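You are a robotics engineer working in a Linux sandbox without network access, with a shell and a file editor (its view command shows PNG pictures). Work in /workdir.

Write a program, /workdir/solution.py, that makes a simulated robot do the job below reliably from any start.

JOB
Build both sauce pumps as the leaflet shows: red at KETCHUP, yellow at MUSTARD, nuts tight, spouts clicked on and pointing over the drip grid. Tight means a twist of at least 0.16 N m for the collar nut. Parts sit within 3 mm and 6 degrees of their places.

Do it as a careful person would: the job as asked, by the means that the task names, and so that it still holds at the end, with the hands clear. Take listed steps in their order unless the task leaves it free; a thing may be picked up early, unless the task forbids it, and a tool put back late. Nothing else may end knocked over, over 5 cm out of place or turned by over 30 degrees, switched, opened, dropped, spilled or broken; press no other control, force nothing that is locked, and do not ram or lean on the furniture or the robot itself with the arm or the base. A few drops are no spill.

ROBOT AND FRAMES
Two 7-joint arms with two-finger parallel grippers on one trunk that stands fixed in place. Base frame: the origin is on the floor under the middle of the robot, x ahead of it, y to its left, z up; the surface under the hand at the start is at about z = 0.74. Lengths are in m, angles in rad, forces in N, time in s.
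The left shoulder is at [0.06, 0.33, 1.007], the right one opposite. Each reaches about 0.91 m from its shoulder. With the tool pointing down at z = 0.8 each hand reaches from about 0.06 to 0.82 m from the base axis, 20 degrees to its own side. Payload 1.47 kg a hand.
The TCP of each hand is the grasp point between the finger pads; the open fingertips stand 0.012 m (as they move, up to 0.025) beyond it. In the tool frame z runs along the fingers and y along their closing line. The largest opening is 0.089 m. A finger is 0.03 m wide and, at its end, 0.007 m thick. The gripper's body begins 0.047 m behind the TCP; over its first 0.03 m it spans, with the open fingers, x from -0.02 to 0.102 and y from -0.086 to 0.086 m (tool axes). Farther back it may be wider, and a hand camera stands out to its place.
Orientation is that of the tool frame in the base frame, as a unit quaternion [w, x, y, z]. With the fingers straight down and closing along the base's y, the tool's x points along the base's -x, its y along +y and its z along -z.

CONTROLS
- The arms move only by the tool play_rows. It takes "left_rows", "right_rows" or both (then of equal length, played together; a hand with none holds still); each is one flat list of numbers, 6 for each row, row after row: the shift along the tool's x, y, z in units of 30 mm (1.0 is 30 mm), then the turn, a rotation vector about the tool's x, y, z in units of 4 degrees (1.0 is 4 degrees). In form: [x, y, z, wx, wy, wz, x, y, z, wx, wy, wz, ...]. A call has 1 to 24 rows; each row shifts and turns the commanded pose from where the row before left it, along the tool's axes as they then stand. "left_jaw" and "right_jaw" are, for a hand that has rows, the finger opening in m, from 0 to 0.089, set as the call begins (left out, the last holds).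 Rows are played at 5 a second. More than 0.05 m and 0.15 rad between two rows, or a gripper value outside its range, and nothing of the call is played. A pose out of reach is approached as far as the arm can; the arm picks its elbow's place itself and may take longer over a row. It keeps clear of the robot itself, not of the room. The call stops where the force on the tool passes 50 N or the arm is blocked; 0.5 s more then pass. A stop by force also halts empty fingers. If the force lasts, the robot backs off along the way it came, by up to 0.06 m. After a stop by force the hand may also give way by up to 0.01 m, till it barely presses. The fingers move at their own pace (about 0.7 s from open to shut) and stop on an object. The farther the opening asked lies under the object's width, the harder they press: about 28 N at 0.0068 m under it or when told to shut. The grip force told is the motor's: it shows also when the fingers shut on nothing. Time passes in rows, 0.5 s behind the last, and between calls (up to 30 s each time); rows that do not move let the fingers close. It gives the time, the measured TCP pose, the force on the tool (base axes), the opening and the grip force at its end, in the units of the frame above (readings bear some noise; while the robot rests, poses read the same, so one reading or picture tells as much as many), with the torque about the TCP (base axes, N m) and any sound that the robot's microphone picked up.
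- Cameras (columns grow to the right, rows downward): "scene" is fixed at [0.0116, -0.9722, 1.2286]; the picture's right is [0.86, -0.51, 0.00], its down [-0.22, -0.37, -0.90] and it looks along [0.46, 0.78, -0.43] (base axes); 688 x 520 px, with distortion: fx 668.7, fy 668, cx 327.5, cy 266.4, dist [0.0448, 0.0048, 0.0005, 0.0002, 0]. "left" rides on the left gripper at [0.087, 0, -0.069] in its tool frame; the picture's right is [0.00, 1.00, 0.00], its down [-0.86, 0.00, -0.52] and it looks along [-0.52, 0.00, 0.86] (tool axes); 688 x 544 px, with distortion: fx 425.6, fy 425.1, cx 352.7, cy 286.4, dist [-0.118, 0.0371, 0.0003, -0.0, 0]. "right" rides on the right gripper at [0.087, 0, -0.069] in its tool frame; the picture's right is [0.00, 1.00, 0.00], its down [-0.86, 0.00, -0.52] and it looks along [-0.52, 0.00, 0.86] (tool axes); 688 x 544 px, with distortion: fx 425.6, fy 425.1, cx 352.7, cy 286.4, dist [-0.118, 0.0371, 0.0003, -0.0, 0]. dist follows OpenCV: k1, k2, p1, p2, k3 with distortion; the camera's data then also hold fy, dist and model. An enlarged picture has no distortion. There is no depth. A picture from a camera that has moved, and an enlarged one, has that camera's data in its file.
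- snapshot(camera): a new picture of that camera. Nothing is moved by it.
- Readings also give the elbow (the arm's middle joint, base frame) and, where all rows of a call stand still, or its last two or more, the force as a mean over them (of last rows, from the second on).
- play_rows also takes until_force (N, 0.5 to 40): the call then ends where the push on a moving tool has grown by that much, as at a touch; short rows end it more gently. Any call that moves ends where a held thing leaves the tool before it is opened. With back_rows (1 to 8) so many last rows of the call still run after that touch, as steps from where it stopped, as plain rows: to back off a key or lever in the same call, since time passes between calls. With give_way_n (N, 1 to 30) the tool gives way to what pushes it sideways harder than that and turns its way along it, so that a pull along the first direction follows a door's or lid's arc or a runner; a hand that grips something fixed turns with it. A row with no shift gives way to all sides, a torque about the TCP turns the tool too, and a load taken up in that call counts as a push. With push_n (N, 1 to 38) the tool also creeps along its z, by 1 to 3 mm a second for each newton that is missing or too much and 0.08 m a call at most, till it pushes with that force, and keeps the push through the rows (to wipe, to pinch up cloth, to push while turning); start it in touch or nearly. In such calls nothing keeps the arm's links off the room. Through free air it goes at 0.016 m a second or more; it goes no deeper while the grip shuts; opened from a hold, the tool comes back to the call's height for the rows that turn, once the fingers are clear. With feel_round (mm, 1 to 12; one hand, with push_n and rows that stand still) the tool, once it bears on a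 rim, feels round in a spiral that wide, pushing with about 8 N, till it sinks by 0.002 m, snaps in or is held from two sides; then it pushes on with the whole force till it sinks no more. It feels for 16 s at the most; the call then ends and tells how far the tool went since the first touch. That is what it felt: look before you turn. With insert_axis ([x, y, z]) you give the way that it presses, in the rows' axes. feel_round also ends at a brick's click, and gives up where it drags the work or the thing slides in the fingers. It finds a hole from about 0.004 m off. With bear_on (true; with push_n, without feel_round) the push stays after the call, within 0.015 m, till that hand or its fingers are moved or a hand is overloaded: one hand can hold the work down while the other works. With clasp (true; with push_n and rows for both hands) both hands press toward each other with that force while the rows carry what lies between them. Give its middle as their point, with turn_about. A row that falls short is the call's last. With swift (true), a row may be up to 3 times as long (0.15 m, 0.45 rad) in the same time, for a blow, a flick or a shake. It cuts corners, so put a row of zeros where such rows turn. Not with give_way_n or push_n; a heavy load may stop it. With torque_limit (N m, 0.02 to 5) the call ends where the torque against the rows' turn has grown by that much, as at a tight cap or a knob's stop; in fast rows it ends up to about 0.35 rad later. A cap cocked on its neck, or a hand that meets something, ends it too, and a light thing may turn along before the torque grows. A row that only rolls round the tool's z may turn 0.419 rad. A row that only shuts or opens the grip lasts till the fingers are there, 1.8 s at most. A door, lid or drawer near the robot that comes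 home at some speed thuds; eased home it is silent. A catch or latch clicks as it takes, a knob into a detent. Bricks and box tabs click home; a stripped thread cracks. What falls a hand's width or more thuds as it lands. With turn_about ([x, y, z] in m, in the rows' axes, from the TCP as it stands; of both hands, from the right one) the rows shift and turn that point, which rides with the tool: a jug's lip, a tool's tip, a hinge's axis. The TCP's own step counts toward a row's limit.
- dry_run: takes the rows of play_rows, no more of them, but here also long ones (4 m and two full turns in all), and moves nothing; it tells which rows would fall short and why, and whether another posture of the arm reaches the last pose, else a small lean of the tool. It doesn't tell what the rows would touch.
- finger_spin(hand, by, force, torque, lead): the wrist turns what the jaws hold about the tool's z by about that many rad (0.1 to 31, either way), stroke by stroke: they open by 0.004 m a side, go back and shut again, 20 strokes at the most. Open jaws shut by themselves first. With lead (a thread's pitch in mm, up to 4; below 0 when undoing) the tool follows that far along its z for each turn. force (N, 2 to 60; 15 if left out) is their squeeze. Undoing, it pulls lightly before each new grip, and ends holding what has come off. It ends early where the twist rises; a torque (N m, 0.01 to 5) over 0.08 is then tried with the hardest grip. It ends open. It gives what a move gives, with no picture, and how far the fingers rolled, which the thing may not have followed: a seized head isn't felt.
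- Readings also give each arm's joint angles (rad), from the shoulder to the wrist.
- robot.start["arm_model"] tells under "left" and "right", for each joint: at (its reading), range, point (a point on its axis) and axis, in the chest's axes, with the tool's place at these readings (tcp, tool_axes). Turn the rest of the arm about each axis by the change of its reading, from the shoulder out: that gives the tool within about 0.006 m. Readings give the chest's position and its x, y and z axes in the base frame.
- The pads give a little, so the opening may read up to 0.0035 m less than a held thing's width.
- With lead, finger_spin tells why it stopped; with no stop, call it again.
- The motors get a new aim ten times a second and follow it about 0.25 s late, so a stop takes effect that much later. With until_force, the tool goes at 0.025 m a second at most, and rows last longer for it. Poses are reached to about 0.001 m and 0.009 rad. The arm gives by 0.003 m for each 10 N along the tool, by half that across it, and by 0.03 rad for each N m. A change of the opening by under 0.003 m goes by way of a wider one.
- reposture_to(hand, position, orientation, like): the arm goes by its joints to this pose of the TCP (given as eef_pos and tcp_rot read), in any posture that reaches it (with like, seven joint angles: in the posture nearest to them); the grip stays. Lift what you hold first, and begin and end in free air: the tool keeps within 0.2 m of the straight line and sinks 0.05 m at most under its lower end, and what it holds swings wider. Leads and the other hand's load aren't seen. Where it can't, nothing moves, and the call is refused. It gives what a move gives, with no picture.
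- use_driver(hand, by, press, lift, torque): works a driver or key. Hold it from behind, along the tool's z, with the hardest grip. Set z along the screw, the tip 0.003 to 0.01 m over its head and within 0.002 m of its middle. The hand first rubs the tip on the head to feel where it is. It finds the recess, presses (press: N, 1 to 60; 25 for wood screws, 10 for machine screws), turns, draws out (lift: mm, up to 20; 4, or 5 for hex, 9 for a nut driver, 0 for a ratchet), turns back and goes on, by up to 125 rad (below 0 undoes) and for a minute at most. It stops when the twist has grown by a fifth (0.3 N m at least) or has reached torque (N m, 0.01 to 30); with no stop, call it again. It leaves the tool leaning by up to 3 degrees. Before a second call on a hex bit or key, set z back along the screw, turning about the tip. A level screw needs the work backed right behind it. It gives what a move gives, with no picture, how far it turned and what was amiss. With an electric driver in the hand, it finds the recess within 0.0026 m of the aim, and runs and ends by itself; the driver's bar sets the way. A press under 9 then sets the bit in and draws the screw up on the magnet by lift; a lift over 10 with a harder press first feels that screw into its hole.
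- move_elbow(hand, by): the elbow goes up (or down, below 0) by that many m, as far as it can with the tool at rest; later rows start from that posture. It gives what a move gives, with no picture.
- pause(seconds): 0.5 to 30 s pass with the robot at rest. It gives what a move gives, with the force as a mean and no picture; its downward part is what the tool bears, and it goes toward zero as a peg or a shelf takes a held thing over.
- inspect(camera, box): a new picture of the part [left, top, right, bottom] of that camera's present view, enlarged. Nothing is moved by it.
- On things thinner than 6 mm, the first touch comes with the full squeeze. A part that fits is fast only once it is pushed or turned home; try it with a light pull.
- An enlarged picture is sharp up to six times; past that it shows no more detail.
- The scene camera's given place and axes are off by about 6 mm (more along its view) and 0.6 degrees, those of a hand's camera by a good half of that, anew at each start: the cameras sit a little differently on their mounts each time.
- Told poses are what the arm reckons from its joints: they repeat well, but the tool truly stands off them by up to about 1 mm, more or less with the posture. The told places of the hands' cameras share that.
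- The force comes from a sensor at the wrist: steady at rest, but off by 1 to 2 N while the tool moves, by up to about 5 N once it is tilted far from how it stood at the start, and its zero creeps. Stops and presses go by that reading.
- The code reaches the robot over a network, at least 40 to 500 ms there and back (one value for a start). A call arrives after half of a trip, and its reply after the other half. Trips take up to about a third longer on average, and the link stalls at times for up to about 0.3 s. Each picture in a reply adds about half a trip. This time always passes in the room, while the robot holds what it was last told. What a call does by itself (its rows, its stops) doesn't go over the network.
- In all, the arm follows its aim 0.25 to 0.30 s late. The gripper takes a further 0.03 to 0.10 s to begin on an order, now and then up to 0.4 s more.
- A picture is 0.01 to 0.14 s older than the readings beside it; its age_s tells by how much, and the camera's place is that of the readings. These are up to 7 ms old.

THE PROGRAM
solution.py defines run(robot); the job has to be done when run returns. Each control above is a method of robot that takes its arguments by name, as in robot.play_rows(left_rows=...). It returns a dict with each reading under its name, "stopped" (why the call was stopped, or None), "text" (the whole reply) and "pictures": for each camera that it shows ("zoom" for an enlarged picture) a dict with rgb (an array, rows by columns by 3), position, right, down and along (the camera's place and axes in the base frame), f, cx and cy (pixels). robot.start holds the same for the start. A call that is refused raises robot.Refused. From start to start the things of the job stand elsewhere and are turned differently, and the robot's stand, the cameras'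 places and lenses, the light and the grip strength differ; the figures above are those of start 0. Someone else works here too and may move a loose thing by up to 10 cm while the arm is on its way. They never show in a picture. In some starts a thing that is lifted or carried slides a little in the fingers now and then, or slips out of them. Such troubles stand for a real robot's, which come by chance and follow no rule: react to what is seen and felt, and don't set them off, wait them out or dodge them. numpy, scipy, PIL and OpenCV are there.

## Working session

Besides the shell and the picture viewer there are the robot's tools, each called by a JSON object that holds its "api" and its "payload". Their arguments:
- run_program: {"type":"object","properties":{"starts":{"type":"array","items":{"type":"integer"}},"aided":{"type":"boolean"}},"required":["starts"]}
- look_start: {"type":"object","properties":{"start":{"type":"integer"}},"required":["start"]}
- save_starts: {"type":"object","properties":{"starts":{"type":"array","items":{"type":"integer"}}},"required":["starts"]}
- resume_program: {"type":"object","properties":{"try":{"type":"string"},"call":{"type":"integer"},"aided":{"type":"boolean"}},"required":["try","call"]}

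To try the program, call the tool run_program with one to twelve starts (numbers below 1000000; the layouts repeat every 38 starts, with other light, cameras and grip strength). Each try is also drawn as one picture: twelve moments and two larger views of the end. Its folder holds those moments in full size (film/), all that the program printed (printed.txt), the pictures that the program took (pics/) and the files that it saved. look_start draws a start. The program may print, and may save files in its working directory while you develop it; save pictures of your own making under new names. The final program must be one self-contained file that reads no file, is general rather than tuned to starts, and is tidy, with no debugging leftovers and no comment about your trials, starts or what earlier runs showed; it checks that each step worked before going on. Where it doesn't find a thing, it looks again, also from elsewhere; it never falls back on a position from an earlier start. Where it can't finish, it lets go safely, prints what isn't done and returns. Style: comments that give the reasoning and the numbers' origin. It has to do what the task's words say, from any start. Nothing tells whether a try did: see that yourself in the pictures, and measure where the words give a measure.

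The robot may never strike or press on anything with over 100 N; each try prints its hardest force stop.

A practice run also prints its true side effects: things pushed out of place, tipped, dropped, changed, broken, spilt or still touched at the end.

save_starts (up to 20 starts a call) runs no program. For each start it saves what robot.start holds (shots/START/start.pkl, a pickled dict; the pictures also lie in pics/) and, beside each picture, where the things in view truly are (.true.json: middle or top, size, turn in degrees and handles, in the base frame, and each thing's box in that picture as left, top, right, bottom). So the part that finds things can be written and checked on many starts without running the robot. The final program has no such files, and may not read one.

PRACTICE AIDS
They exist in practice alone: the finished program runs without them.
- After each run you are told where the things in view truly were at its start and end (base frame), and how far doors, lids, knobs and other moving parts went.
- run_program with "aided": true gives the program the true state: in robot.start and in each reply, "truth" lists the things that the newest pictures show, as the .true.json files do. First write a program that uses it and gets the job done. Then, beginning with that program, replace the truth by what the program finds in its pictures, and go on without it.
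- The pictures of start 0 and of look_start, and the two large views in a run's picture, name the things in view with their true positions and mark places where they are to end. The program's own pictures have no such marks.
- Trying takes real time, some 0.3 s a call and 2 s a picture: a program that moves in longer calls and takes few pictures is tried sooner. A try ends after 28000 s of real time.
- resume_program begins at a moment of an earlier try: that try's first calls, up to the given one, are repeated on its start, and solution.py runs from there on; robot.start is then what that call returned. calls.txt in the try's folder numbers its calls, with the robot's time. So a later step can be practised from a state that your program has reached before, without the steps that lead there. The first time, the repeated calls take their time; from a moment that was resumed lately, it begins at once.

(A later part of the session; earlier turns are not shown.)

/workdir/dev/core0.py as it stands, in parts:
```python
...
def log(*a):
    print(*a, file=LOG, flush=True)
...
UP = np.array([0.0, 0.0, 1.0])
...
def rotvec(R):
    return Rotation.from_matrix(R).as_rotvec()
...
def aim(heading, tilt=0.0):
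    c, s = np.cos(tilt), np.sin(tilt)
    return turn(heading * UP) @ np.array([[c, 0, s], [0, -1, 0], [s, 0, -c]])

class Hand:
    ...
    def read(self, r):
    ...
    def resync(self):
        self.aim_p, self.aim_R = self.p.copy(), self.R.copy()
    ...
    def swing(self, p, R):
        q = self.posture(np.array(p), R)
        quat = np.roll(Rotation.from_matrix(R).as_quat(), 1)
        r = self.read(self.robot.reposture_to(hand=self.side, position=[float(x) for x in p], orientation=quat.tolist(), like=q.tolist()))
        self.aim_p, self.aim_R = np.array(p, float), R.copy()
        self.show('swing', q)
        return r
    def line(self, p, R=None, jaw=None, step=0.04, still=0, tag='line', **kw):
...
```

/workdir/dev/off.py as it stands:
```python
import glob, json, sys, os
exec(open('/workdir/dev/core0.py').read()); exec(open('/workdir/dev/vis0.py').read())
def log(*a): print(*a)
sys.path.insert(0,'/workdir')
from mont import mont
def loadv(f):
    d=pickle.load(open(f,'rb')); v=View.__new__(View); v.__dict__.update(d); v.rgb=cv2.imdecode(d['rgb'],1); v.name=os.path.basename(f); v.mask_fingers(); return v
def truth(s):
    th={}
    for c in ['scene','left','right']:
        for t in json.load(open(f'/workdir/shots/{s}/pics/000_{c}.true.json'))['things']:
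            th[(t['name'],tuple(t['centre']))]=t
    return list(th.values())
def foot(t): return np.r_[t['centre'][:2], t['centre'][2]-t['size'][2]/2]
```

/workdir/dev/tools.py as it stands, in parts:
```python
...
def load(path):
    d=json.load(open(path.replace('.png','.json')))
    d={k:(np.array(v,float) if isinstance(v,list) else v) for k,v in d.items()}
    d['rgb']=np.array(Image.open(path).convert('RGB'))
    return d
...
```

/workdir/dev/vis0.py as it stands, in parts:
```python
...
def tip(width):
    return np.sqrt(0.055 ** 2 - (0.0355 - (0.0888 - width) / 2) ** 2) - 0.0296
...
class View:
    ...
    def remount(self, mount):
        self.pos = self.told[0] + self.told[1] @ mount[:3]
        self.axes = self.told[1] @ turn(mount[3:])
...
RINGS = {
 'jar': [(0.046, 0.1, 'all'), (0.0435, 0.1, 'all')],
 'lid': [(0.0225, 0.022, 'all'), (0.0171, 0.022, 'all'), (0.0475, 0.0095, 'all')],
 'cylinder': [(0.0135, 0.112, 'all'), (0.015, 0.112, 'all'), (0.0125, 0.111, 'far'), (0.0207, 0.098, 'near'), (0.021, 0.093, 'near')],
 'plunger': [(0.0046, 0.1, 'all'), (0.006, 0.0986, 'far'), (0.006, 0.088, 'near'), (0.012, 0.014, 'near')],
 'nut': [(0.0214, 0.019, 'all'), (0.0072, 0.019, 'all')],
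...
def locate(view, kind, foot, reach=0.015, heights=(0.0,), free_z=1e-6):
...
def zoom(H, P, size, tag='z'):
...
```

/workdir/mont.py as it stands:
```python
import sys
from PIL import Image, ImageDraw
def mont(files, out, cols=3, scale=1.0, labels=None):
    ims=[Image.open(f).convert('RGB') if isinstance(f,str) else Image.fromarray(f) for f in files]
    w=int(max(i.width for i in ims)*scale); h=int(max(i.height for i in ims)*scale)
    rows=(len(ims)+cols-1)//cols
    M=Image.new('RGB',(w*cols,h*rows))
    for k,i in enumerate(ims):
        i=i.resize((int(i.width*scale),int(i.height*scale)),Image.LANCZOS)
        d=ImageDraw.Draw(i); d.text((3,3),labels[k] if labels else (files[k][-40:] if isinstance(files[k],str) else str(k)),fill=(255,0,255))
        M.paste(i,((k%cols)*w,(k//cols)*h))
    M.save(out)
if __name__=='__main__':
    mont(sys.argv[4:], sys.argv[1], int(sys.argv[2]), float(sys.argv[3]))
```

View /workdir/v/m1.png

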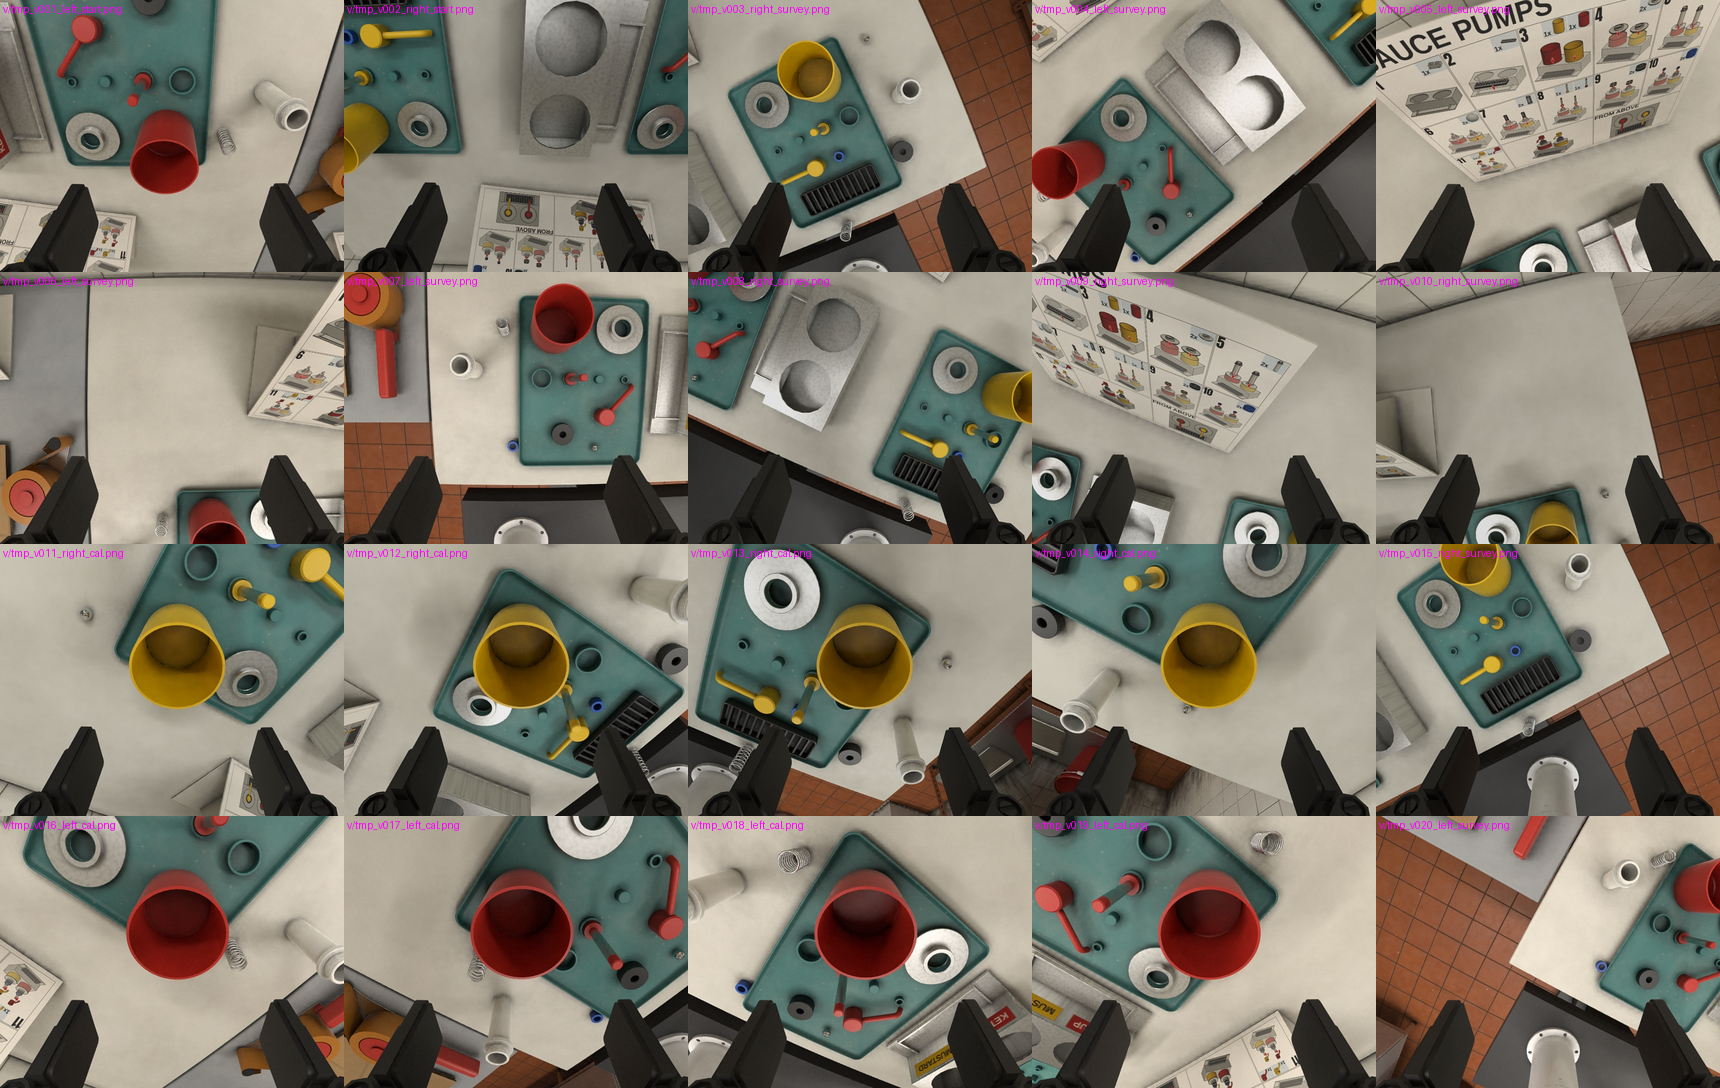

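View /workdir/v/m2.png

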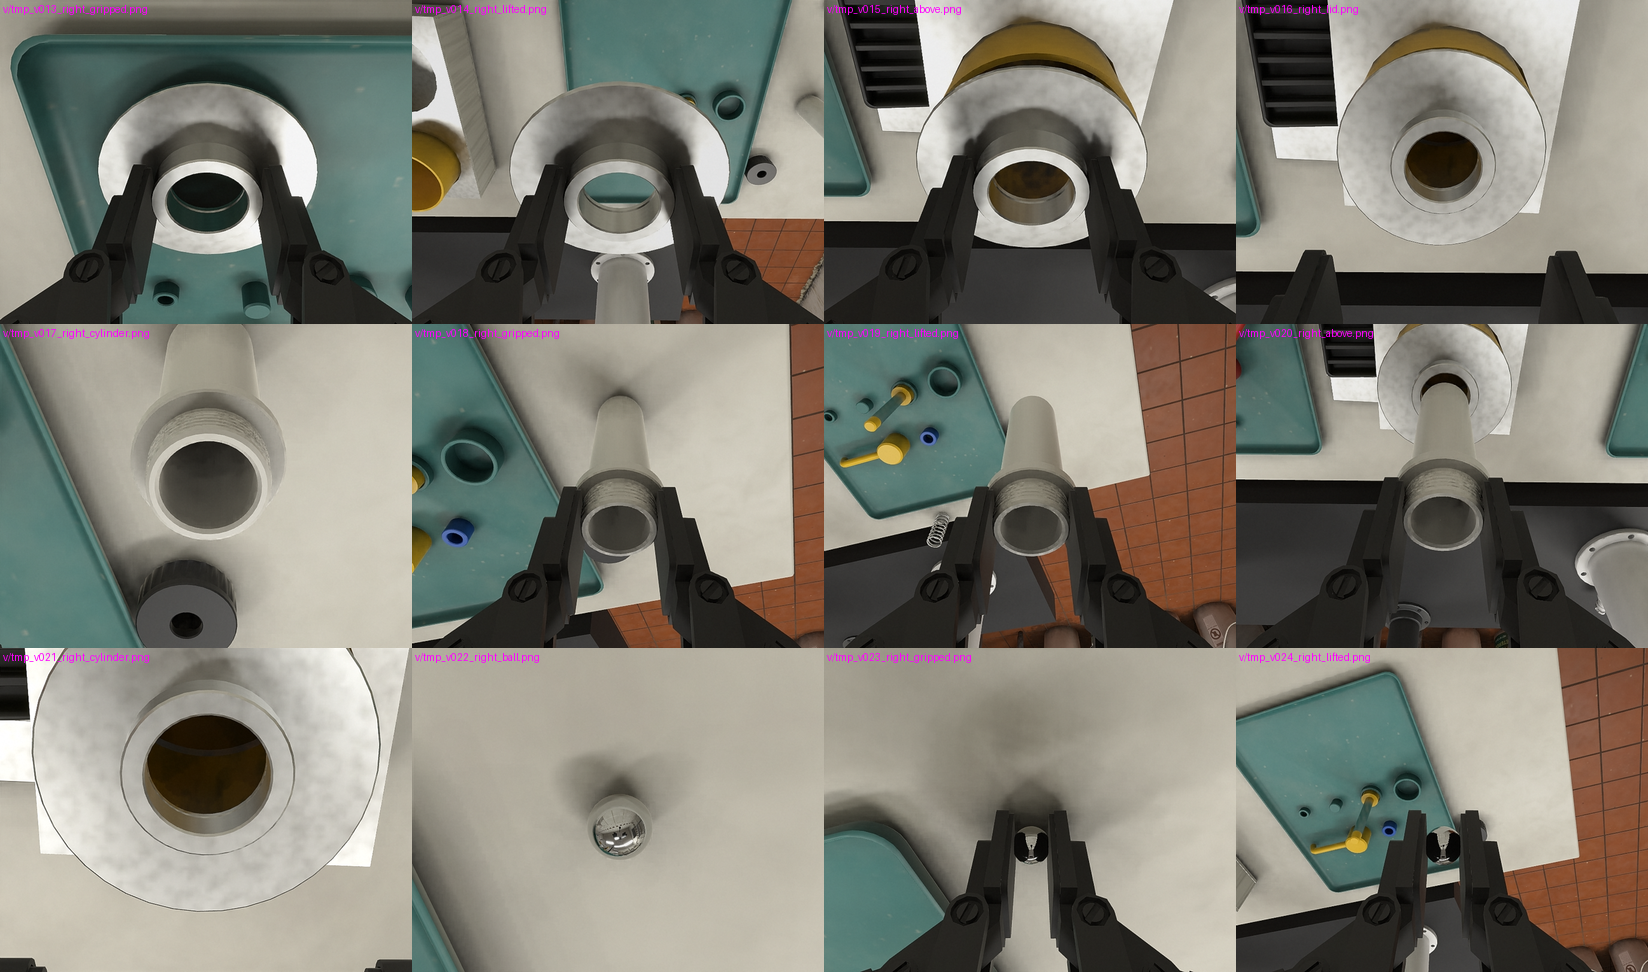

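View /workdir/v/m3.png

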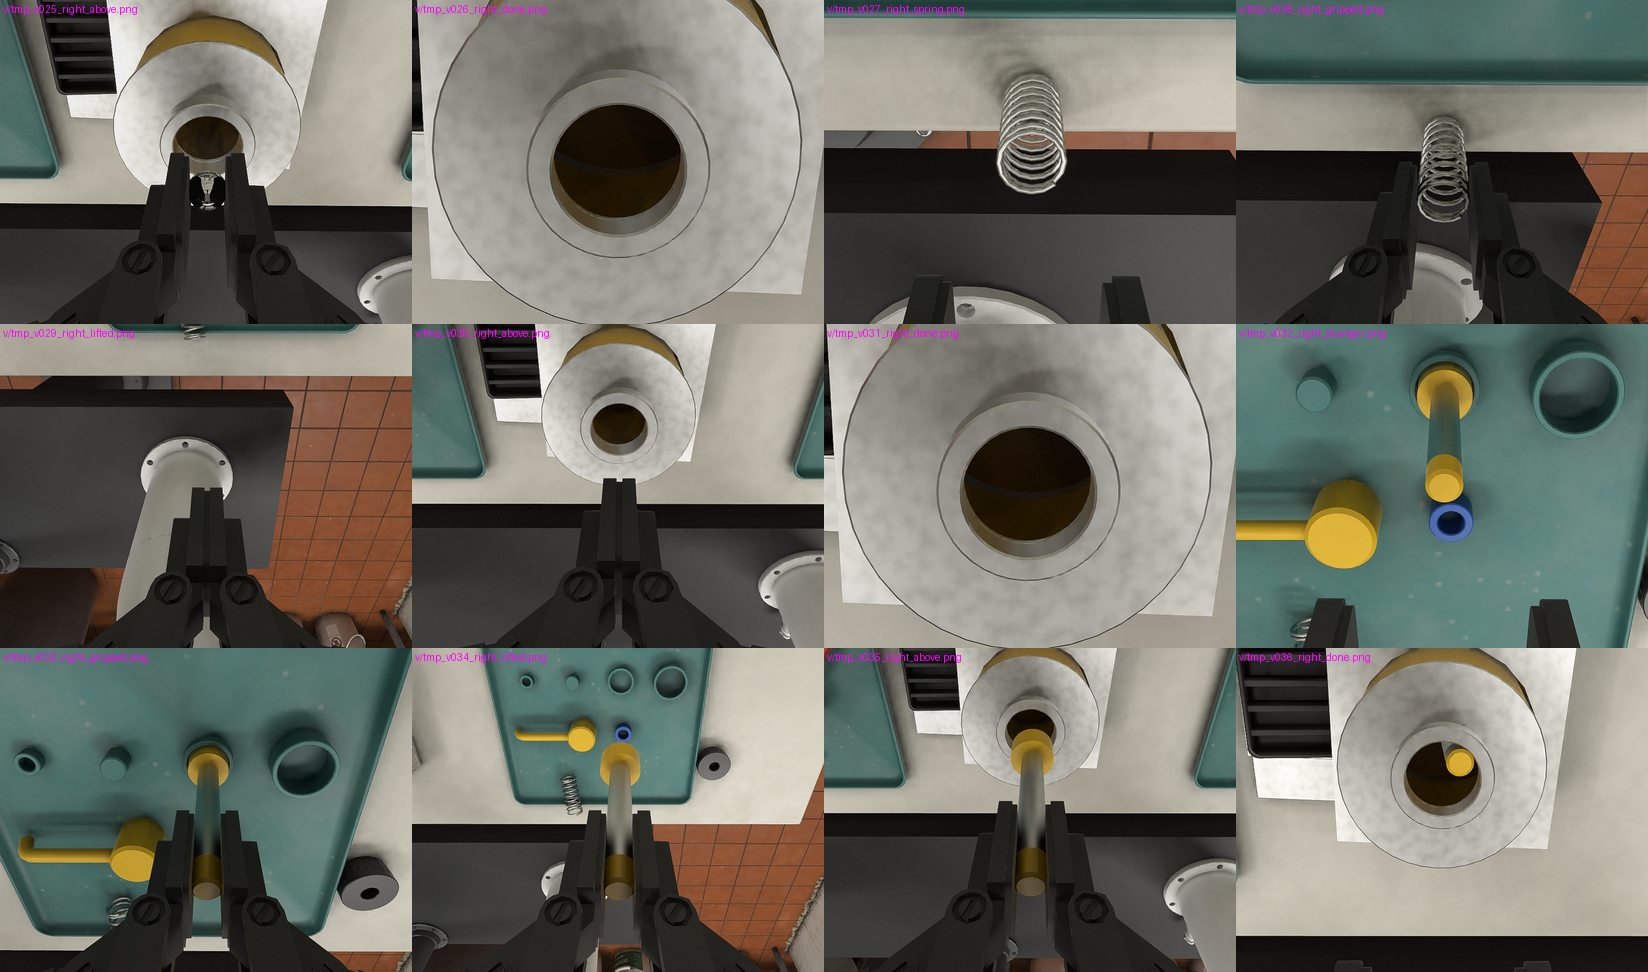

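```bash
cd /workdir && cut -c1-260 runs/009_start0/log.txt | sed -n 70,150p; cat runs/009_start0/calls.txt | cut -c1-150 | head -30
```

```text
129.7 line r [ 0.4258 -0.5822  0.9523] err [-0.2 -0.2  0.3] [-2.  2.  1.] w 0.06 0.0 f [ 0.2 -0.5  0.3] m [ 0.07  0.03 -0.01] q [-0.55 -0.07 -0.05  2.16 -0.    1.05 -0.3 ] 
look cylinder [ 0.4251 -0.5816  0.74  ] 0.62 0.58
131.9 line r [ 0.4251 -0.5818  0.9148] err [ 0.  -0.2  0.4] [-2.  2.  1.] w 0.0552 0.1 f [-0.8 -0.5  0.3] m [ 0.06 -0.13 -0.01] q [-0.55 -0.02 -0.05  2.22 -0.    0.94 -0.3 ] 
133.4 line r [ 0.4249 -0.5812  0.8644] err [-0.2  0.4 -0. ] [-2.  2.  1.] w 0.0552 0.1 f [ 0.  -0.3  0. ] m [ 0.04  0.01 -0.01] q [-0.55  0.06 -0.06  2.29  0.    0.79 -0.3 ] 
134.8 fix r [ 0.4257 -0.5818  0.8646] err [0.5 0.1 0.2] [-2.  2.  1.] w 0.0552 0.1 f [ 0.3 -0.6  0.1] m [ 0.08  0.06 -0.02] q [-0.55  0.06 -0.06  2.29  0.    0.79 -0.3 ] 
136.1 fix r [ 0.4249 -0.5813  0.8648] err [0.3 0.4 0.4] [-2.  0.  1.] w 0.0552 0.0 f [ 0.3 -0.3  0. ] m [ 0.03  0.05 -0.01] q [-0.55  0.06 -0.06  2.29  0.    0.79 -0.3 ] 
138.4 shut r [ 0.4249 -0.5814  0.8648] err [0.3 0.3 0.4] [-2.  2.  1.] w 0.0321 27.6 f [ 0.4 -0.7  0.2] m [0.06 0.08 0.  ] q [-0.55  0.06 -0.06  2.29  0.    0.79 -0.3 ] 
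141.4 lift r [ 0.4247 -0.5812  1.04  ] err [-0.2  0.2  0. ] [-2.  2.  1.] w 0.0321 28.1 f [-0.2 -0.2 -0.3] m [ 0.01 -0.03 -0.01] q [-0.53 -0.12 -0.07  1.96 -0.01  1.3  -0.3 ] 
144.6 swing r [ 0.3711 -0.0692  1.0406] err [-0.2  0.4  0.6] [0. 2. 4.] w 0.0315 27.7 f [-0.2  0.1 -0.2] m [-0.03 -0.02 -0.01] q [ 0.7  -0.25  0.    2.09  0.    1.3   0.69] [ 0.7  -0.25  0.    2.09  0.    1.3   0.7 ] 
146.1 line r [ 0.3723 -0.0692  0.9934] err [1.  0.4 2.6] [2. 0. 2.] w 0.0315 27.6 f [ 0.7 -0.5  3.8] m [-0.01  0.    0.  ] q [ 0.69 -0.23  0.01  2.2   0.    1.16  0.69] 
147.4 fix r [ 0.3719 -0.0692  0.9935] err [1.5 0.7 2.7] [ 4. -4.  2.] w 0.0315 27.7 f [ 0.5 -0.4  4. ] m [ 0.   -0.05  0.  ] q [ 0.69 -0.23  0.01  2.21  0.    1.16  0.69] 
148.7 fix r [ 0.3713 -0.07    0.9935] err [1.5 0.3 2.7] [ 6. -4.  2.] w 0.0315 28.1 f [0.6 0.4 3.8] m [ 0.06 -0.1  -0.02] q [ 0.69 -0.24  0.01  2.21  0.    1.16  0.69] 
150.7 lower r [ 0.3708 -0.0702  0.9931] err [  1.    0.1 106.3] [ 6. -4.  2.] w 0.0315 28.0 f [ 0.2 -0.3  0.3] m [ 0.01 -0.04 -0.02] q [ 0.68 -0.24  0.01  2.22  0.    1.16  0.69] stopped in row 2 (right hand): the force on the tool changed by as much as was as
   depth left mm 102.3
153.0 open r [ 0.3695 -0.0701  0.9931] err [-1.3  0.1  0. ] [-8.  4. -0.] w 0.0501 0.0 f [-0.2 -0.4  0.2] m [ 0.05 -0.03  0.  ] q [ 0.69 -0.23  0.01  2.21  0.    1.17  0.7 ]  heard: thud
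154.5 line r [ 0.3695 -0.0698  1.0402] err [-1.3  0.4  0.2] [-8.  4. -0.] w 0.0501 0.0 f [ 0.1 -0.4  0.3] m [ 0.05  0.02 -0.01] q [ 0.68 -0.25  0.02  2.09  0.    1.3   0.7 ] 
157.2 swing r [ 0.3722 -0.0696  1.0302] err [ 0.4 -0.   0.2] [-2.  0.  2.] w 0.0501 0.0 f [ 0.  -0.4  0.4] m [0.04 0.01 0.  ] q [ 0.68 -0.24  0.02  2.11  0.    1.27  0.69] [ 0.7  -0.24  0.    2.11  0.    1.27  0.7 ] 
159.0 line r [ 0.3717 -0.0695  0.978 ] err [-0.1  0.1  0. ] [-2.  0.  2.] w 0.0501 0.0 f [-0.4 -0.5  0.1] m [ 0.06 -0.05  0.  ] q [ 0.67 -0.22  0.02  2.24  0.    1.12  0.69] 
look cylinder [ 0.3771 -0.0701  0.766 ] 0.21 0.27
   truth red sauce jar [0.525, 0.265, 0.794] [0.094, 0.094, 0.1] -90.0 0
   truth pump lid [0.528, 0.135, 0.755] [0.096, 0.096, 0.022] 11.0 0
   truth pump cylinder [0.448, 0.423, 0.796] [0.042, 0.042, 0.112] 96.0 0
   truth yellow sauce jar [0.376, -0.07, 0.798] [0.094, 0.094, 0.1] -89.0 0
   truth pump lid [0.375, -0.069, 0.856] [0.096, 0.096, 0.022] -93.0 5
   truth pump cylinder [0.48, -0.113, 0.766] [0.042, 0.042, 0.112] 98.0 87
163.6 swing r [ 0.5573 -0.5679  1.0301] err [ 0.3 -0.9  0.1] [4. 1. 1.] w 0.0501 0.0 f [-0.1 -0.5  0.1] m [ 0.05 -0.01 -0.02] q [-0.43  0.26 -0.02  1.54  0.01  1.35 -0.15] [-0.44  0.25  0.    1.55  0.    1.35 -0.15] 
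165.9 line r [ 0.5569 -0.5667  0.8602] err [-0.1  0.3  0.2] [ 2. -0.  1.] w 0.0501 0.0 f [-0.4 -0.5  0.4] m [ 0.06 -0.05 -0.01] q [-0.42  0.38 -0.03  1.86  0.02  0.9  -0.16] 
167.8 line r [ 0.5573 -0.5672  0.8174] err [ 0.3 -0.2  0. ] [2. 2. 1.] w 0.0399 0.0 f [-0.4  0.1  0.6] m [-0.05 -0.05 -0.01] q [-0.42  0.45 -0.03  1.89  0.02  0.8  -0.16] 
169.2 line r [ 0.5567 -0.567   0.7672] err [-0.3  0.  -0.2] [ 2. -0.  1.] w 0.0399 0.0 f [-0.2 -0.2  0.2] m [ 0.   -0.03  0.  ] q [-0.42  0.55 -0.03  1.91  0.03  0.69 -0.17] 
170.5 fix r [ 0.5568 -0.567   0.7675] err [-0.5  0.   0.1] [ 2. -0.  1.] w 0.0399 0.1 f [ 0.  -0.8  0.2] m [0.09 0.   0.  ] q [-0.42  0.55 -0.03  1.91  0.03  0.69 -0.17] 
172.8 shut r [ 0.5571 -0.5662  0.7673] err [-0.2  0.8 -0.1] [ 2. -0.  1.] w 0.0159 27.9 f [-0.2 -0.2  0.2] m [ 0.01 -0.04  0.  ] q [-0.42  0.55 -0.03  1.91  0.03  0.69 -0.16] 
176.2 lift r [ 0.5567 -0.5659  1.0402] err [-0.4  0.3  0.2] [ 2. -0.  1.] w 0.0159 28.1 f [0.3 0.4 0.2] m [-0.08  0.05 -0.01] q [-0.4   0.25 -0.05  1.52  0.01  1.38 -0.15] 
179.3 swing r [ 0.3763 -0.07    1.0407] err [-0.7  0.1  0.7] [2. 2. 2.] w 0.0159 27.6 f [ 0.2 -0.6  0. ] m [0.08 0.03 0.  ] q [ 0.7  -0.24 -0.01  2.08  0.    1.3   0.69] [ 0.69 -0.23  0.    2.08  0.    1.3   0.69] 
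181.3 line r [ 0.3766 -0.07    0.9152] err [-0.4  0.1 -0.1] [2. 0. 2.] w 0.0159 27.6 f [-0.1 -0.2  0.1] m [ 0.01 -0.01 -0.01] q [ 0.68 -0.13  0.01  2.35  0.    0.93  0.68] 
182.6 fix r [ 0.3777 -0.0704  0.9154] err [ 0.4 -0.3  0.1] [2. 0. 2.] w 0.0159 27.6 f [ 0.1 -0.4  0. ] m [ 0.04  0.02 -0.01] q [ 0.68 -0.13  0.01  2.34  0.    0.93  0.68] 
184.0 fix r [ 0.3767 -0.0699  0.9155] err [ 0.1 -0.1  0.2] [2. 0. 2.] w 0.0159 27.9 f [ 0.  -0.5  0. ] m [ 0.05  0.01 -0.01] q [ 0.68 -0.13  0.01  2.35  0.    0.93  0.68] 
185.7 line r [ 0.3771 -0.0698  0.9054] err [0.1 0.3 0.1] [2. 0. 2.] w 0.0159 27.7 f [-0.1  0.2  0.3] m [-0.04 -0.02 -0.01] q [ 0.68 -0.12  0.01  2.36  0.    0.9   0.68] 
187.7 open r [ 0.3769 -0.07    0.9052] err [-0.1  0.1 -0.1] [2. 0. 2.] w 0.03 0.1 f [-0.3 -0.5  0.4] m [ 0.06 -0.05 -0.01] q [ 0.68 -0.12  0.01  2.36  0.    0.9   0.68]  heard: thud
189.6 line r [ 0.3764 -0.0699  1.0406] err [-0.6  0.2  0.6] [2. 0. 2.] w 0.03 0.1 f [-0.2 -0.4 -0.1] m [ 0.05 -0.04 -0.01] q [ 0.66 -0.24  0.02  2.08  0.01  1.3   0.68] 
   truth pump cylinder [0.448, 0.423, 0.796] [0.042, 0.042, 0.112] 96.0 0
   truth valve ball [0.289, 0.177, 0.752] [0.016, 0.016, 0.016] -41.0 0
   truth pump cylinder [0.48, -0.113, 0.766] [0.042, 0.042, 0.112] 98.0 87
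   truth valve ball [0.376, -0.069, 0.76] [0.016, 0.016, 0.016] 148.0 27
195.3 swing r [ 0.2151 -0.3597  1.0301] err [0.1 0.3 0.1] [ 4. -2.  2.] w 0.03 0.0 f [-0.1 -0.3  0.6] m [ 0.02 -0.01 -0.01] q [-0.19 -1.18 -0.    2.66  0.    1.67 -0.19] [-0.19 -1.18  0.    2.66  0.    1.67 -0.19] 
197.4 line r [ 0.2146 -0.3597  0.8941] err [-0.4  0.3  0.1] [2. 0. 2.] w 0.03 0.0 f [-0.5  0.1  0.4] m [-0.02 -0.07  0.  ] q [-0.18 -1.31 -0.    3.08 -0.    1.37 -0.19] 
look spring [ 0.215  -0.3599  0.74  ] 0.73 0.85
200.1 line r [ 0.2153 -0.3593  0.8505] err [0.3 0.6 0.2] [6. 0. 0.] w 0.0453 0.0 f [-0.4 -0.1  0.1] m [ 0.   -0.05 -0.01] q [ 0.34 -1.47 -0.7   3.15 -0.7   1.46  0.35] 
202.2 line r [ 0.2162 -0.3604  0.8099] err [ 1.2 -0.5  9.6] [2. 0. 2.] w 0.0453 0.0 f [ 0.  -0.1  0.6] m [0.   0.01 0.  ] q [ 0.62 -2.02 -1.32  3.16 -1.31  2.02  0.65]  right hand out of reach, approached as far as the arm can: row 2 (row 2: joint 2, 4 at its 
203.6 fix r [ 0.2155 -0.36    0.81  ] err [ 0.5 -0.1  0.1] [ 2.  0. -0.] w 0.0453 0.1 f [ 0.2 -0.1  0.5] m [ 0.    0.04 -0.01] q [ 0.62 -2.02 -1.32  3.17 -1.3   2.02  0.65] 
205.0 fix r [ 0.2153 -0.3602  0.81  ] err [ 0.8 -0.4  0.1] [-0.  8.  0.] w 0.0453 0.0 f [-0.1 -0.3  0.1] m [ 0.03 -0.01 -0.01] q [ 0.64 -2.01 -1.31  3.16 -1.3   2.02  0.65] 
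207.3 shut r [ 0.2153 -0.3602  0.81  ] err [ 0.8 -0.4  0.1] [-2.  8.  0.] w 0.0225 27.7 f [-0.1 -0.5  0.3] m [ 0.05 -0.02 -0.01] q [ 0.64 -2.01 -1.31  3.16 -1.3   2.02  0.65] 
210.1 lift r [ 0.2151 -0.3599  1.0092] err [ -0.2   0.3 -30.8] [-2. -4. -2.] w 0.0 20.7 f [-0.4 -0.3  0.1] m [ 0.04 -0.05  0.  ] q [ 0.97 -1.52 -0.48  2.66 -0.51  1.94  0.74] stopped in row 7 (right hand): the held thing left the tool; the commanded pose is no
213.2 swing r [ 0.3758 -0.0697  1.0395] err [-1.   0.4 -0.5] [-6.  2. -2.] w 0.0 20.3 f [ 0.1  0.  -0.2] m [-0.01  0.01  0.  ] q [ 0.71 -0.23 -0.02  2.08 -0.01  1.3   0.7 ] [ 0.69 -0.23  0.    2.08  0.    1.3   0.69] 
215.7 line r [ 0.3769 -0.0704  0.9562] err [ 0.1 -0.3  0.2] [-2. -2. -4.] w 0.0 20.4 f [ 0.  -0.5  0.3] m [ 0.06  0.01 -0.01] q [ 0.7  -0.18 -0.01  2.27 -0.    1.06  0.69] 
217.0 fix r [ 0.3768 -0.0702  0.9562] err [ 0.  -0.5  0.2] [-2.  0. -2.] w 0.0 20.8 f [-0.2 -0.6  0.2] m [ 0.08 -0.02 -0.01] q [ 0.7  -0.18 -0.01  2.27 -0.    1.06  0.69] 
220.3 lower r [ 0.3772 -0.0699  0.9161] err [ 0.4 -0.2  0.1] [-4.  0. -2.] w 0.0 20.3 f [ 0.4 -0.3  0.5] m [ 0.02  0.07 -0.02] q [ 0.69 -0.13 -0.    2.34 -0.    0.94  0.69] 
   depth left mm 0.1
222.4 open r [ 0.3772 -0.07    0.9164] err [ 0.  -0.1  0.3] [ 2. -0. -0.] w 0.0348 0.0 f [ 0.4 -0.4  0.3] m [ 0.04  0.07 -0.01] q [ 0.69 -0.13 -0.    2.34 -0.    0.94  0.69] 
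224.4 line r [ 0.3768 -0.0702  1.0408] err [-0.4 -0.3  0.8] [ 2. -2.  0.] w 0.0348 0.1 f [ 0.3 -0.2  0.3] m [ 0.01  0.05 -0.01] q [ 0.68 -0.24  0.01  2.08  0.    1.3   0.69] 
   truth pump cylinder [0.448, 0.423, 0.796] [0.042, 0.042, 0.112] 96.0 0
   truth valve ball [0.289, 0.177, 0.752] [0.016, 0.016, 0.016] -41.0 0
   truth return spring [0.527, 0.363, 0.767] [0.023, 0.023, 0.055] -23.0 0
   truth pump cylinder [0.48, -0.113, 0.766] [0.042, 0.042, 0.112] 98.0 87
   truth valve ball [0.376, -0.069, 0.76] [0.016, 0.016, 0.016] 148.0 27
   truth return spring [0.272, -0.342, 0.761] [0.023, 0.023, 0.055] -45.0 103
230.0 swing r [ 0.4303 -0.4122  1.0296] err [ 0.3 -0.2 -0.4] [-2. -2. -4.] w 0.0348 0.0 f [0.  0.  0.3] m [-0.02  0.    0.  ] q [-0.2  -0.34 -0.01  2.2  -0.    1.28 -0.21] [-0.22 -0.34  0.    2.2   0.    1.28 -0.22] 
231.9 line r [ 0.4303 -0.412   0.9438] err [ 0.3  0.  -0.2] [-2.  0. -4.] w 0.0348 0.1 f [ 0.1 -0.3  0.4] m [0.03 0.02 0.  ] q [-0.2  -0.28 -0.02  2.4  -0.01  1.02 -0.21] 
look plunger [ 0.4293 -0.4119  0.744 ] 0.68 0.77
234.1 line r [ 0.4295 -0.4119  0.8893] err [ 0.2  0.  -0. ] [-2.  2. -4.] w 0.0348 0.0 f [-0.3 -0.4  0.6] m [ 0.06 -0.04  0.  ] q [-0.2  -0.2  -0.02  2.49 -0.01  0.85 -0.21] 
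235.7 line r [ 0.4293 -0.412   0.8398] err [ 0.  -0.1  0.5] [-2.  0. -2.] w 0.0348 0.0 f [ 0.2 -0.6  0.5] m [ 0.07  0.04 -0.01] q [-0.2  -0.09 -0.02  2.55 -0.01  0.68 -0.21] 
237.9 shut r [ 0.4292 -0.412   0.8396] err [-0.1 -0.1  0.3] [-2.  0. -2.] w 0.012 28.0 f [-0.2 -0.2  0.5] m [ 0.01  0.   -0.01] q [-0.2  -0.09 -0.02  2.55 -0.01  0.68 -0.21] 
241.1 lift r [ 0.429  -0.4118  1.0404] err [-0.2  0.2  0.4] [-2.  0. -4.] w 0.012 27.6 f [ 0.2 -0.5  0.1] m [ 0.05  0.02 -0.01] q [-0.19 -0.34 -0.02  2.17 -0.01  1.31 -0.21] 
244.6 swing r [ 0.3771 -0.0701  1.0397] err [ 0.1 -0.  -0.3] [-2.  0. -2.] w 0.012 27.7 f [-0.2 -0.4 -0.1] m [ 0.03 -0.02 -0.01] q [ 0.7  -0.23 -0.01  2.08 -0.    1.3   0.69] [ 0.69 -0.23  0.    2.08  0.    1.3   0.69] 
246.9 line r [ 0.3769 -0.0705  0.9835] err [-0.1 -0.4 -0.1] [-2.  0. -2.] w 0.012 27.8 f [-0.4 -0.4 -0.1] m [ 0.03 -0.05 -0.01] q [ 0.69 -0.21  0.    2.22 -0.    1.14  0.69] 
248.2 fix r [ 0.3774 -0.0695  0.9834] err [ 0.3  0.1 -0.2] [-2.  0. -4.] w 0.012 27.9 f [ 0.1 -0.1  0.3] m [-0.01  0.02 -0.01] q [ 0.69 -0.21  0.    2.21 -0.    1.14  0.69] 
249.6 fix r [ 0.377  -0.0704  0.9832] err [ 0.2 -0.2 -0.4] [-2.  0. -2.] w 0.012 28.0 f [ 0.  -0.5  0.3] m [ 0.06  0.01 -0.01] q [ 0.69 -0.21  0.    2.22 -0.    1.14  0.69] 
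254.1 lower r [ 0.3767 -0.0701  0.9089] err [-0.1  0.1  0.3] [-2. -2. -4.] w 0.012 28.3 f [ 0.3 -0.1 -0.1] m [0.   0.05 0.  ] q [ 0.68 -0.13  0.01  2.35 -0.    0.91  0.69] 
   depth left mm 0.3
256.0 open r [ 0.3768 -0.0702  0.9088] err [ 0.1 -0.1 -0.1] [0. 0. 0.] w 0.0297 0.0 f [0.2 0.  0.4] m [-0.01  0.05  0.  ] q [ 0.68 -0.12  0.01  2.35 -0.    0.91  0.69] 
257.9 line r [ 0.3766 -0.0707  1.0401] err [-0.1 -0.6  0.1] [-0.  0.  2.] w 0.0297 0.1 f [-0.1 -0.2  0.7] m [ 0.01  0.   -0.01] q [ 0.66 -0.24  0.02  2.08  0.    1.3   0.69] 
   truth pump cylinder [0.448, 0.423, 0.796] [0.042, 0.042, 0.112] 96.0 0
1 4.1 s reposture_to
2 7.9 s reposture_to
3 10.0 s play_rows
4 10.4 s inspect
5 11.7 s play_rows
6 13.3 s play_rows
7 14.5 s play_rows
8 15.8 s play_rows
9 17.9 s play_rows
10 18.3 s inspect
11 21.2 s play_rows
12 21.6 s inspect
13 24.7 s reposture_to
14 28.0 s play_rows
15 29.4 s play_rows
16 30.7 s play_rows
17 31.2 s inspect
18 33.0 s play_rows
19 35.1 s play_rows
20 37.6 s play_rows
21 39.0 s pause
22 39.3 s inspect
23 40.9 s pause
24 43.3 s reposture_to
25 45.5 s play_rows
26 45.9 s inspect
27 49.2 s reposture_to
28 51.9 s play_rows
29 52.2 s inspect
30 54.1 s play_rows
```

```bash
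cd /workdir && cat > /tmp/a.py <<'E'
exec(open('/workdir/dev/off.py').read())
mount={'right':np.array([0.739,-0.783,-5.96,3.4842,-5.8495,-3.3948])*1e-3,'left':np.array([-1.3492,0.9469,7.3325,1.8042,1.0737,0.5131])*1e-3}
def back(v,uv,z):
    x=(np.array(uv)-v.c)/v.f
    x=cv2.undistortPoints(x.reshape(1,1,2),np.eye(3),np.array(v.dist)).ravel()
    d=v.axes@np.r_[x,1]
    return v.pos+d*(z-v.pos[2])/d[2]
v=loadv('runs/008_start0/v003_right_survey.pkl'); v.remount(mount['right'])
for k,uv,z,f in [('nut',(2*(903-688),2*151),0.759,0.74),('spout',(2*(815-688),2*169),0.772,0.744),('ring',(2*(839-688),2*156),0.758,0.744)]:
    p=back(v,uv,z); print(k,p,locate(v,k,np.r_[p[:2],f])[:3])
print(back(v,(2*(783-688),2*183),0.765))
v=loadv('runs/008_start0/v007_left_survey.pkl'); v.remount(mount['left'])
for k,uv,z,f in [('nut',(2*(562-344),2*(434-272)),0.763,0.744),('spout',(2*(604-344),2*(417-272)),0.772,0.744)]:
    p=back(v,uv,z); print(k,p,locate(v,k,np.r_[p[:2],f])[:3])
print(back(v,(2*(631-344),2*(387-272)),0.765))
s=pickle.load(open('runs/009_start0/start0.pkl','rb')); print(s.keys()); print(s['pictures']['right'].keys())
E
python3 /tmp/a.py
```

```text
nut [ 0.3191 -0.5395  0.759 ] (array([ 0.3181, -0.5383,  0.74  ]), np.float64(0.9473684210526315), np.float32(0.85928273))
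spout [ 0.3635 -0.3636  0.772 ] (array([ 0.3642, -0.3632,  0.744 ]), np.float64(0.7305389221556886), np.float32(0.9166918))
ring [ 0.3651 -0.4166  0.758 ] (array([ 0.3646, -0.4155,  0.744 ]), np.float64(0.9495798319327731), np.float32(0.91457415))
[ 0.364  -0.2854  0.765 ]
nut [0.3214 0.2472 0.763 ] (array([0.3199, 0.2461, 0.744 ]), np.float64(0.9407894736842105), np.float32(0.8533778))
spout [0.357  0.1674 0.772 ] (array([0.356 , 0.1614, 0.744 ]), np.float64(0.8263473053892215), np.float32(0.92817044))
[0.4158 0.1123 0.765 ]
dict_keys(['stopped', 'text', 't', 'left_eef_pos', 'left_tcp_rot', 'left_force', 'left_moment', 'left_gripper_width', 'left_finger_force', 'left_joint angles', 'left_elbow', 'right_eef_pos', 'right_tcp_rot', 'right_force', 'right_moment', 'right_gripper_width', 'right_finger_force', 'right_joint angles', 'right_elbow', 'chest position', 'chest axes', 'truth', 'pictures', 'arm_model'])
dict_keys(['position', 'right', 'down', 'along', 'f', 'cx', 'cy', 'fy', 'dist', 'model', 'age_s', 'rgb'])
```

```bash
cd /workdir && cat > dev/x0.py <<'E'
def setup(robot):
    if 'arm_model' not in robot.start or robot.start['t'] > 0:
        S = pickle.load(open('/workdir/runs/009_start0/start0.pkl','rb'))
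        now = robot.start; robot.start = S
        L, R = Hand(robot,'left'), Hand(robot,'right')
        for H in (L,R): H.read(robot.pause(seconds=0.5)); H.resync()
    else:
        L, R = Hand(robot,'left'), Hand(robot,'right')
    R.mount = np.array([0.739,-0.783,-5.96,3.4842,-5.8495,-3.3948])*1e-3
    L.mount = np.array([-1.3492,0.9469,7.3325,1.8042,1.0737,0.5131])*1e-3
    return L, R
def tr(H, *names):
    H.read(H.robot.pause(seconds=0.5))
    for t in H.r.get('truth', []):
        if any(n in t['name'] for n in names): log('   truth', t['name'], t['centre'], t['size'], t['yaw'], t['tilt'])
def exact(H, p, R=None, **kw):
    p = np.array(p, float)
    H.line(p, R, still=1, **kw)
    if np.linalg.norm((H.p - p)[:2]) > 0.0005:
        H.line(H.aim_p + 0.6*np.r_[(p - H.p)[:2], 0], still=1, tag='fix')
def look(H, kind, foot, heading, size=0.1, reach=0.012, up=0.10, tilt=0.0):
    top = max(h for _, h, _ in RINGS[kind])
    Rm = aim(heading, tilt)
    p = np.array(foot) + top * UP - up * Rm[:,2]
    if np.linalg.norm((p-H.p)[:2])>0.03 or np.linalg.norm(rotvec(Rm@H.R.T))>0.1: H.swing(np.r_[p[:2], max(p[2], 1.03)], Rm)
    H.line(p, Rm, still=2)
    v = zoom(H, foot + top * UP, size, kind)
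    x, q, s, model, _ = locate(v, kind, foot, reach)
    log('look', kind, x, round(q, 2), round(s, 2))
    return x
def grab(H, foot, tip_h, width, jaw, off=np.zeros(3), shut=0.0):
    z = H.aim_R[:,2]
    p = foot + off + tip_h * UP - tip(width) * z
    H.line(p - 0.05 * z, jaw=jaw)
    exact(H, p)
    H.line(H.aim_p, jaw=shut, still=4, tag='shut')
    held = H.R.T @ (foot - H.p); held[1] = (H.R.T @ -off)[1]
    H.line(np.r_[H.p[:2], 1.04], still=2, tag='lift')
    zoom(H, H.p + 0.02 * H.R[:, 2], 0.13, 'lifted')
    return held
def carry(H, held, foot, heading, above, tilt=0.0):
    Rm = aim(heading, tilt)
    p = foot - Rm @ held
    H.swing(np.r_[p[:2], max(1.04, p[2] + above)], Rm)
    exact(H, p + above * UP)
    zoom(H, H.p + 0.03 * H.R[:, 2], 0.13, 'above')
    return p
def lower(H, p, force=4, extra_=0.004):
    H.line(np.r_[H.aim_p[:2], p[2] - extra_], until_force=force, step=0.005 if H.aim_p[2]-p[2]<0.1 else 0.006, tag='lower')
    log('   depth left mm', round((H.p[2] - p[2]) * 1e3, 1))
def let_go(H, jaw):
    H.line(H.aim_p, jaw=jaw, still=3, tag='open')
    H.line(np.r_[H.aim_p[:2], 1.04], still=1)
E
cat > dev/e8.py <<'E'
def run(robot):
    L, H = setup(robot)
    L.swing([0.35,0.45,1.08], aim(0.3))
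    # grid
    foot=np.array([0.298,-0.385,0.744])
    H.swing([0.298,-0.385,1.0], aim(0)); H.line([0.298,-0.385,0.86], still=2, jaw=0.036)
    held=grab(H, foot, 0.009, 0.031, 0.035)
    p=carry(H, held, np.array([0.438,0.0158,0.748]), np.radians(88), 0.02)
    lower(H,p); let_go(H,0.036); zoom(H,[0.438,0.0,0.75],0.3,'done'); tr(H,'grid','stand')
    # jar
    well=look(H,'well',np.array([0.375,-0.072,0.74]),0.3,0.14)
    foot=look(H,'jar',np.array([0.525,-0.445,0.744]),0.0,0.14)
    held=grab(H, foot, 0.078, 0.004, 0.03, off=np.array([0,-0.0445,0]))
    p=carry(H, held, well+0.008*UP, 0.0, 0.07)
    lower(H,p); let_go(H,0.02)
    jar=look(H,'jar',well+0.008*UP,0.0,0.14); tr(H,'yellow sauce','stand')
    # lid
    foot=look(H,'lid',np.array([0.525,-0.325,0.744]),0.0,0.14)
    held=grab(H, foot, 0.012, 0.046, 0.065)
    p=carry(H, held, jar+0.094*UP, 0.0, 0.015)
    lower(H,p); let_go(H,0.06)
    lid=look(H,'lid',jar+0.094*UP,0.0,0.14); tr(H,'yellow sauce','lid')
    # cylinder
    foot=look(H,'cylinder',np.array([0.426,-0.582,0.74]),-0.3,0.08)
    held=grab(H, foot, 0.0995, 0.032, 0.055)
    p=carry(H, held, lid+(0.022-0.093)*UP, 0.0, 0.10)
    lower(H,p); let_go(H,0.05)
    cyl=look(H,'cylinder',lid+(0.022-0.093)*UP,0.0,0.08); tr(H,'yellow sauce','lid','cyl')
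    # ball
    foot=np.array([0.557,-0.567,0.74])
    H.swing([0.557,-0.567,1.03], aim(-0.3)); H.line([0.557,-0.567,0.86], still=2)
    held=grab(H, foot, 0.002, 0.016, 0.04)
    p=carry(H, held, cyl+0.112*UP, 0.0, 0.01)
    H.line(p); let_go(H,0.03); zoom(H,cyl+0.1*UP,0.08,'done'); tr(H,'ball','cyl')
    # spring
    foot=look(H,'spring',np.array([0.215,-0.36,0.74]),0.0,0.1,tilt=-0.2)
    held=grab(H, foot, 0.035, 0.023, 0.045)
    p=carry(H, held, cyl+(0.112-0.030)*UP, 0.0, 0.04, tilt=-0.2)
    lower(H,p,extra_=0); let_go(H,0.035); zoom(H,cyl+0.1*UP,0.08,'done'); tr(H,'ball','cyl','spring')
    # plunger
    foot=look(H,'plunger',np.array([0.43,-0.412,0.744]),0.0,0.1)
    held=grab(H, foot, 0.07, 0.012, 0.035)
    p=carry(H, held, cyl+(0.112-0.065)*UP, 0.0, 0.075)
    lower(H,p,force=2,extra_=0); let_go(H,0.03); zoom(H,cyl+0.14*UP,0.12,'done'); tr(H,'ball','cyl','spring','plunger')
E
cat dev/core0.py dev/vis0.py dev/x0.py dev/e8.py > solution.py
```

```text
(no output)
```

{"api": "run_program", "payload": {"starts": [0], "aided": true}}

```text
start 0: the program ran to its end; ended at 219 s after 126 calls; force stops 2, the hardest at 73 N; side effects: none; picture: runs/010_start0/film.png
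truly, at the start (base frame, m): sauce pump stand middle [0.436, -0.043, 0.773], turned 178.0 degrees; drip grid middle [0.298, -0.385, 0.753], turned -90.0 degrees; red sauce jar middle [0.525, 0.265, 0.794], turned -90.0 degrees; pump lid middle [0.528, 0.135, 0.755], turned 11.0 degrees; pump cylinder middle [0.448, 0.423, 0.796], turned 96.0 degrees; valve ball middle [0.289, 0.177, 0.752], turned -41.0 degrees; return spring middle [0.527, 0.363, 0.767], turned -23.0 degrees; red-tipped plunger middle [0.43, 0.232, 0.794], turned -90.0 degrees; portion ring middle [0.293, 0.347, 0.747], turned -145.0 degrees; yellow sauce jar middle [0.525, -0.445, 0.794], turned -90.0 degrees; pump lid middle [0.525, -0.325, 0.755], turned -90.0 degrees; pump cylinder middle [0.426, -0.582, 0.796], turned -167.0 degrees; valve ball middle [0.557, -0.567, 0.748], turned 130.0 degrees; return spring middle [0.215, -0.36, 0.767], turned -135.0 degrees; yellow-tipped plunger middle [0.43, -0.412, 0.794], turned -90.0 degrees; portion ring middle [0.365, -0.415, 0.751], turned -90.0 degrees
truly, at the end (base frame, m): sauce pump stand middle [0.436, -0.043, 0.773], turned 178.0 degrees; drip grid middle [0.479, 0.014, 0.762], turned -3.0 degrees; red sauce jar middle [0.525, 0.265, 0.794], turned -90.0 degrees; pump lid middle [0.528, 0.135, 0.755], turned 11.0 degrees; pump cylinder middle [0.448, 0.423, 0.796], turned 96.0 degrees; valve ball middle [0.289, 0.177, 0.752], turned -41.0 degrees; return spring middle [0.527, 0.363, 0.767], turned -23.0 degrees; red-tipped plunger middle [0.43, 0.232, 0.794], turned -90.0 degrees; portion ring middle [0.293, 0.347, 0.747], turned -145.0 degrees; yellow sauce jar middle [0.375, -0.071, 0.798], turned -90.0 degrees; pump lid middle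 [0.375, -0.071, 0.852], turned -92.0 degrees; pump cylinder middle [0.375, -0.071, 0.827], turned -152.0 degrees; valve ball middle [0.473, 0.067, 0.748], turned -90.0 degrees; return spring middle [0.376, -0.072, 0.804], turned -124.0 degrees; yellow-tipped plunger middle [0.508, -0.096, 0.788], turned -63.0 degrees; portion ring middle [0.365, -0.415, 0.751], turned -90.0 degrees
```

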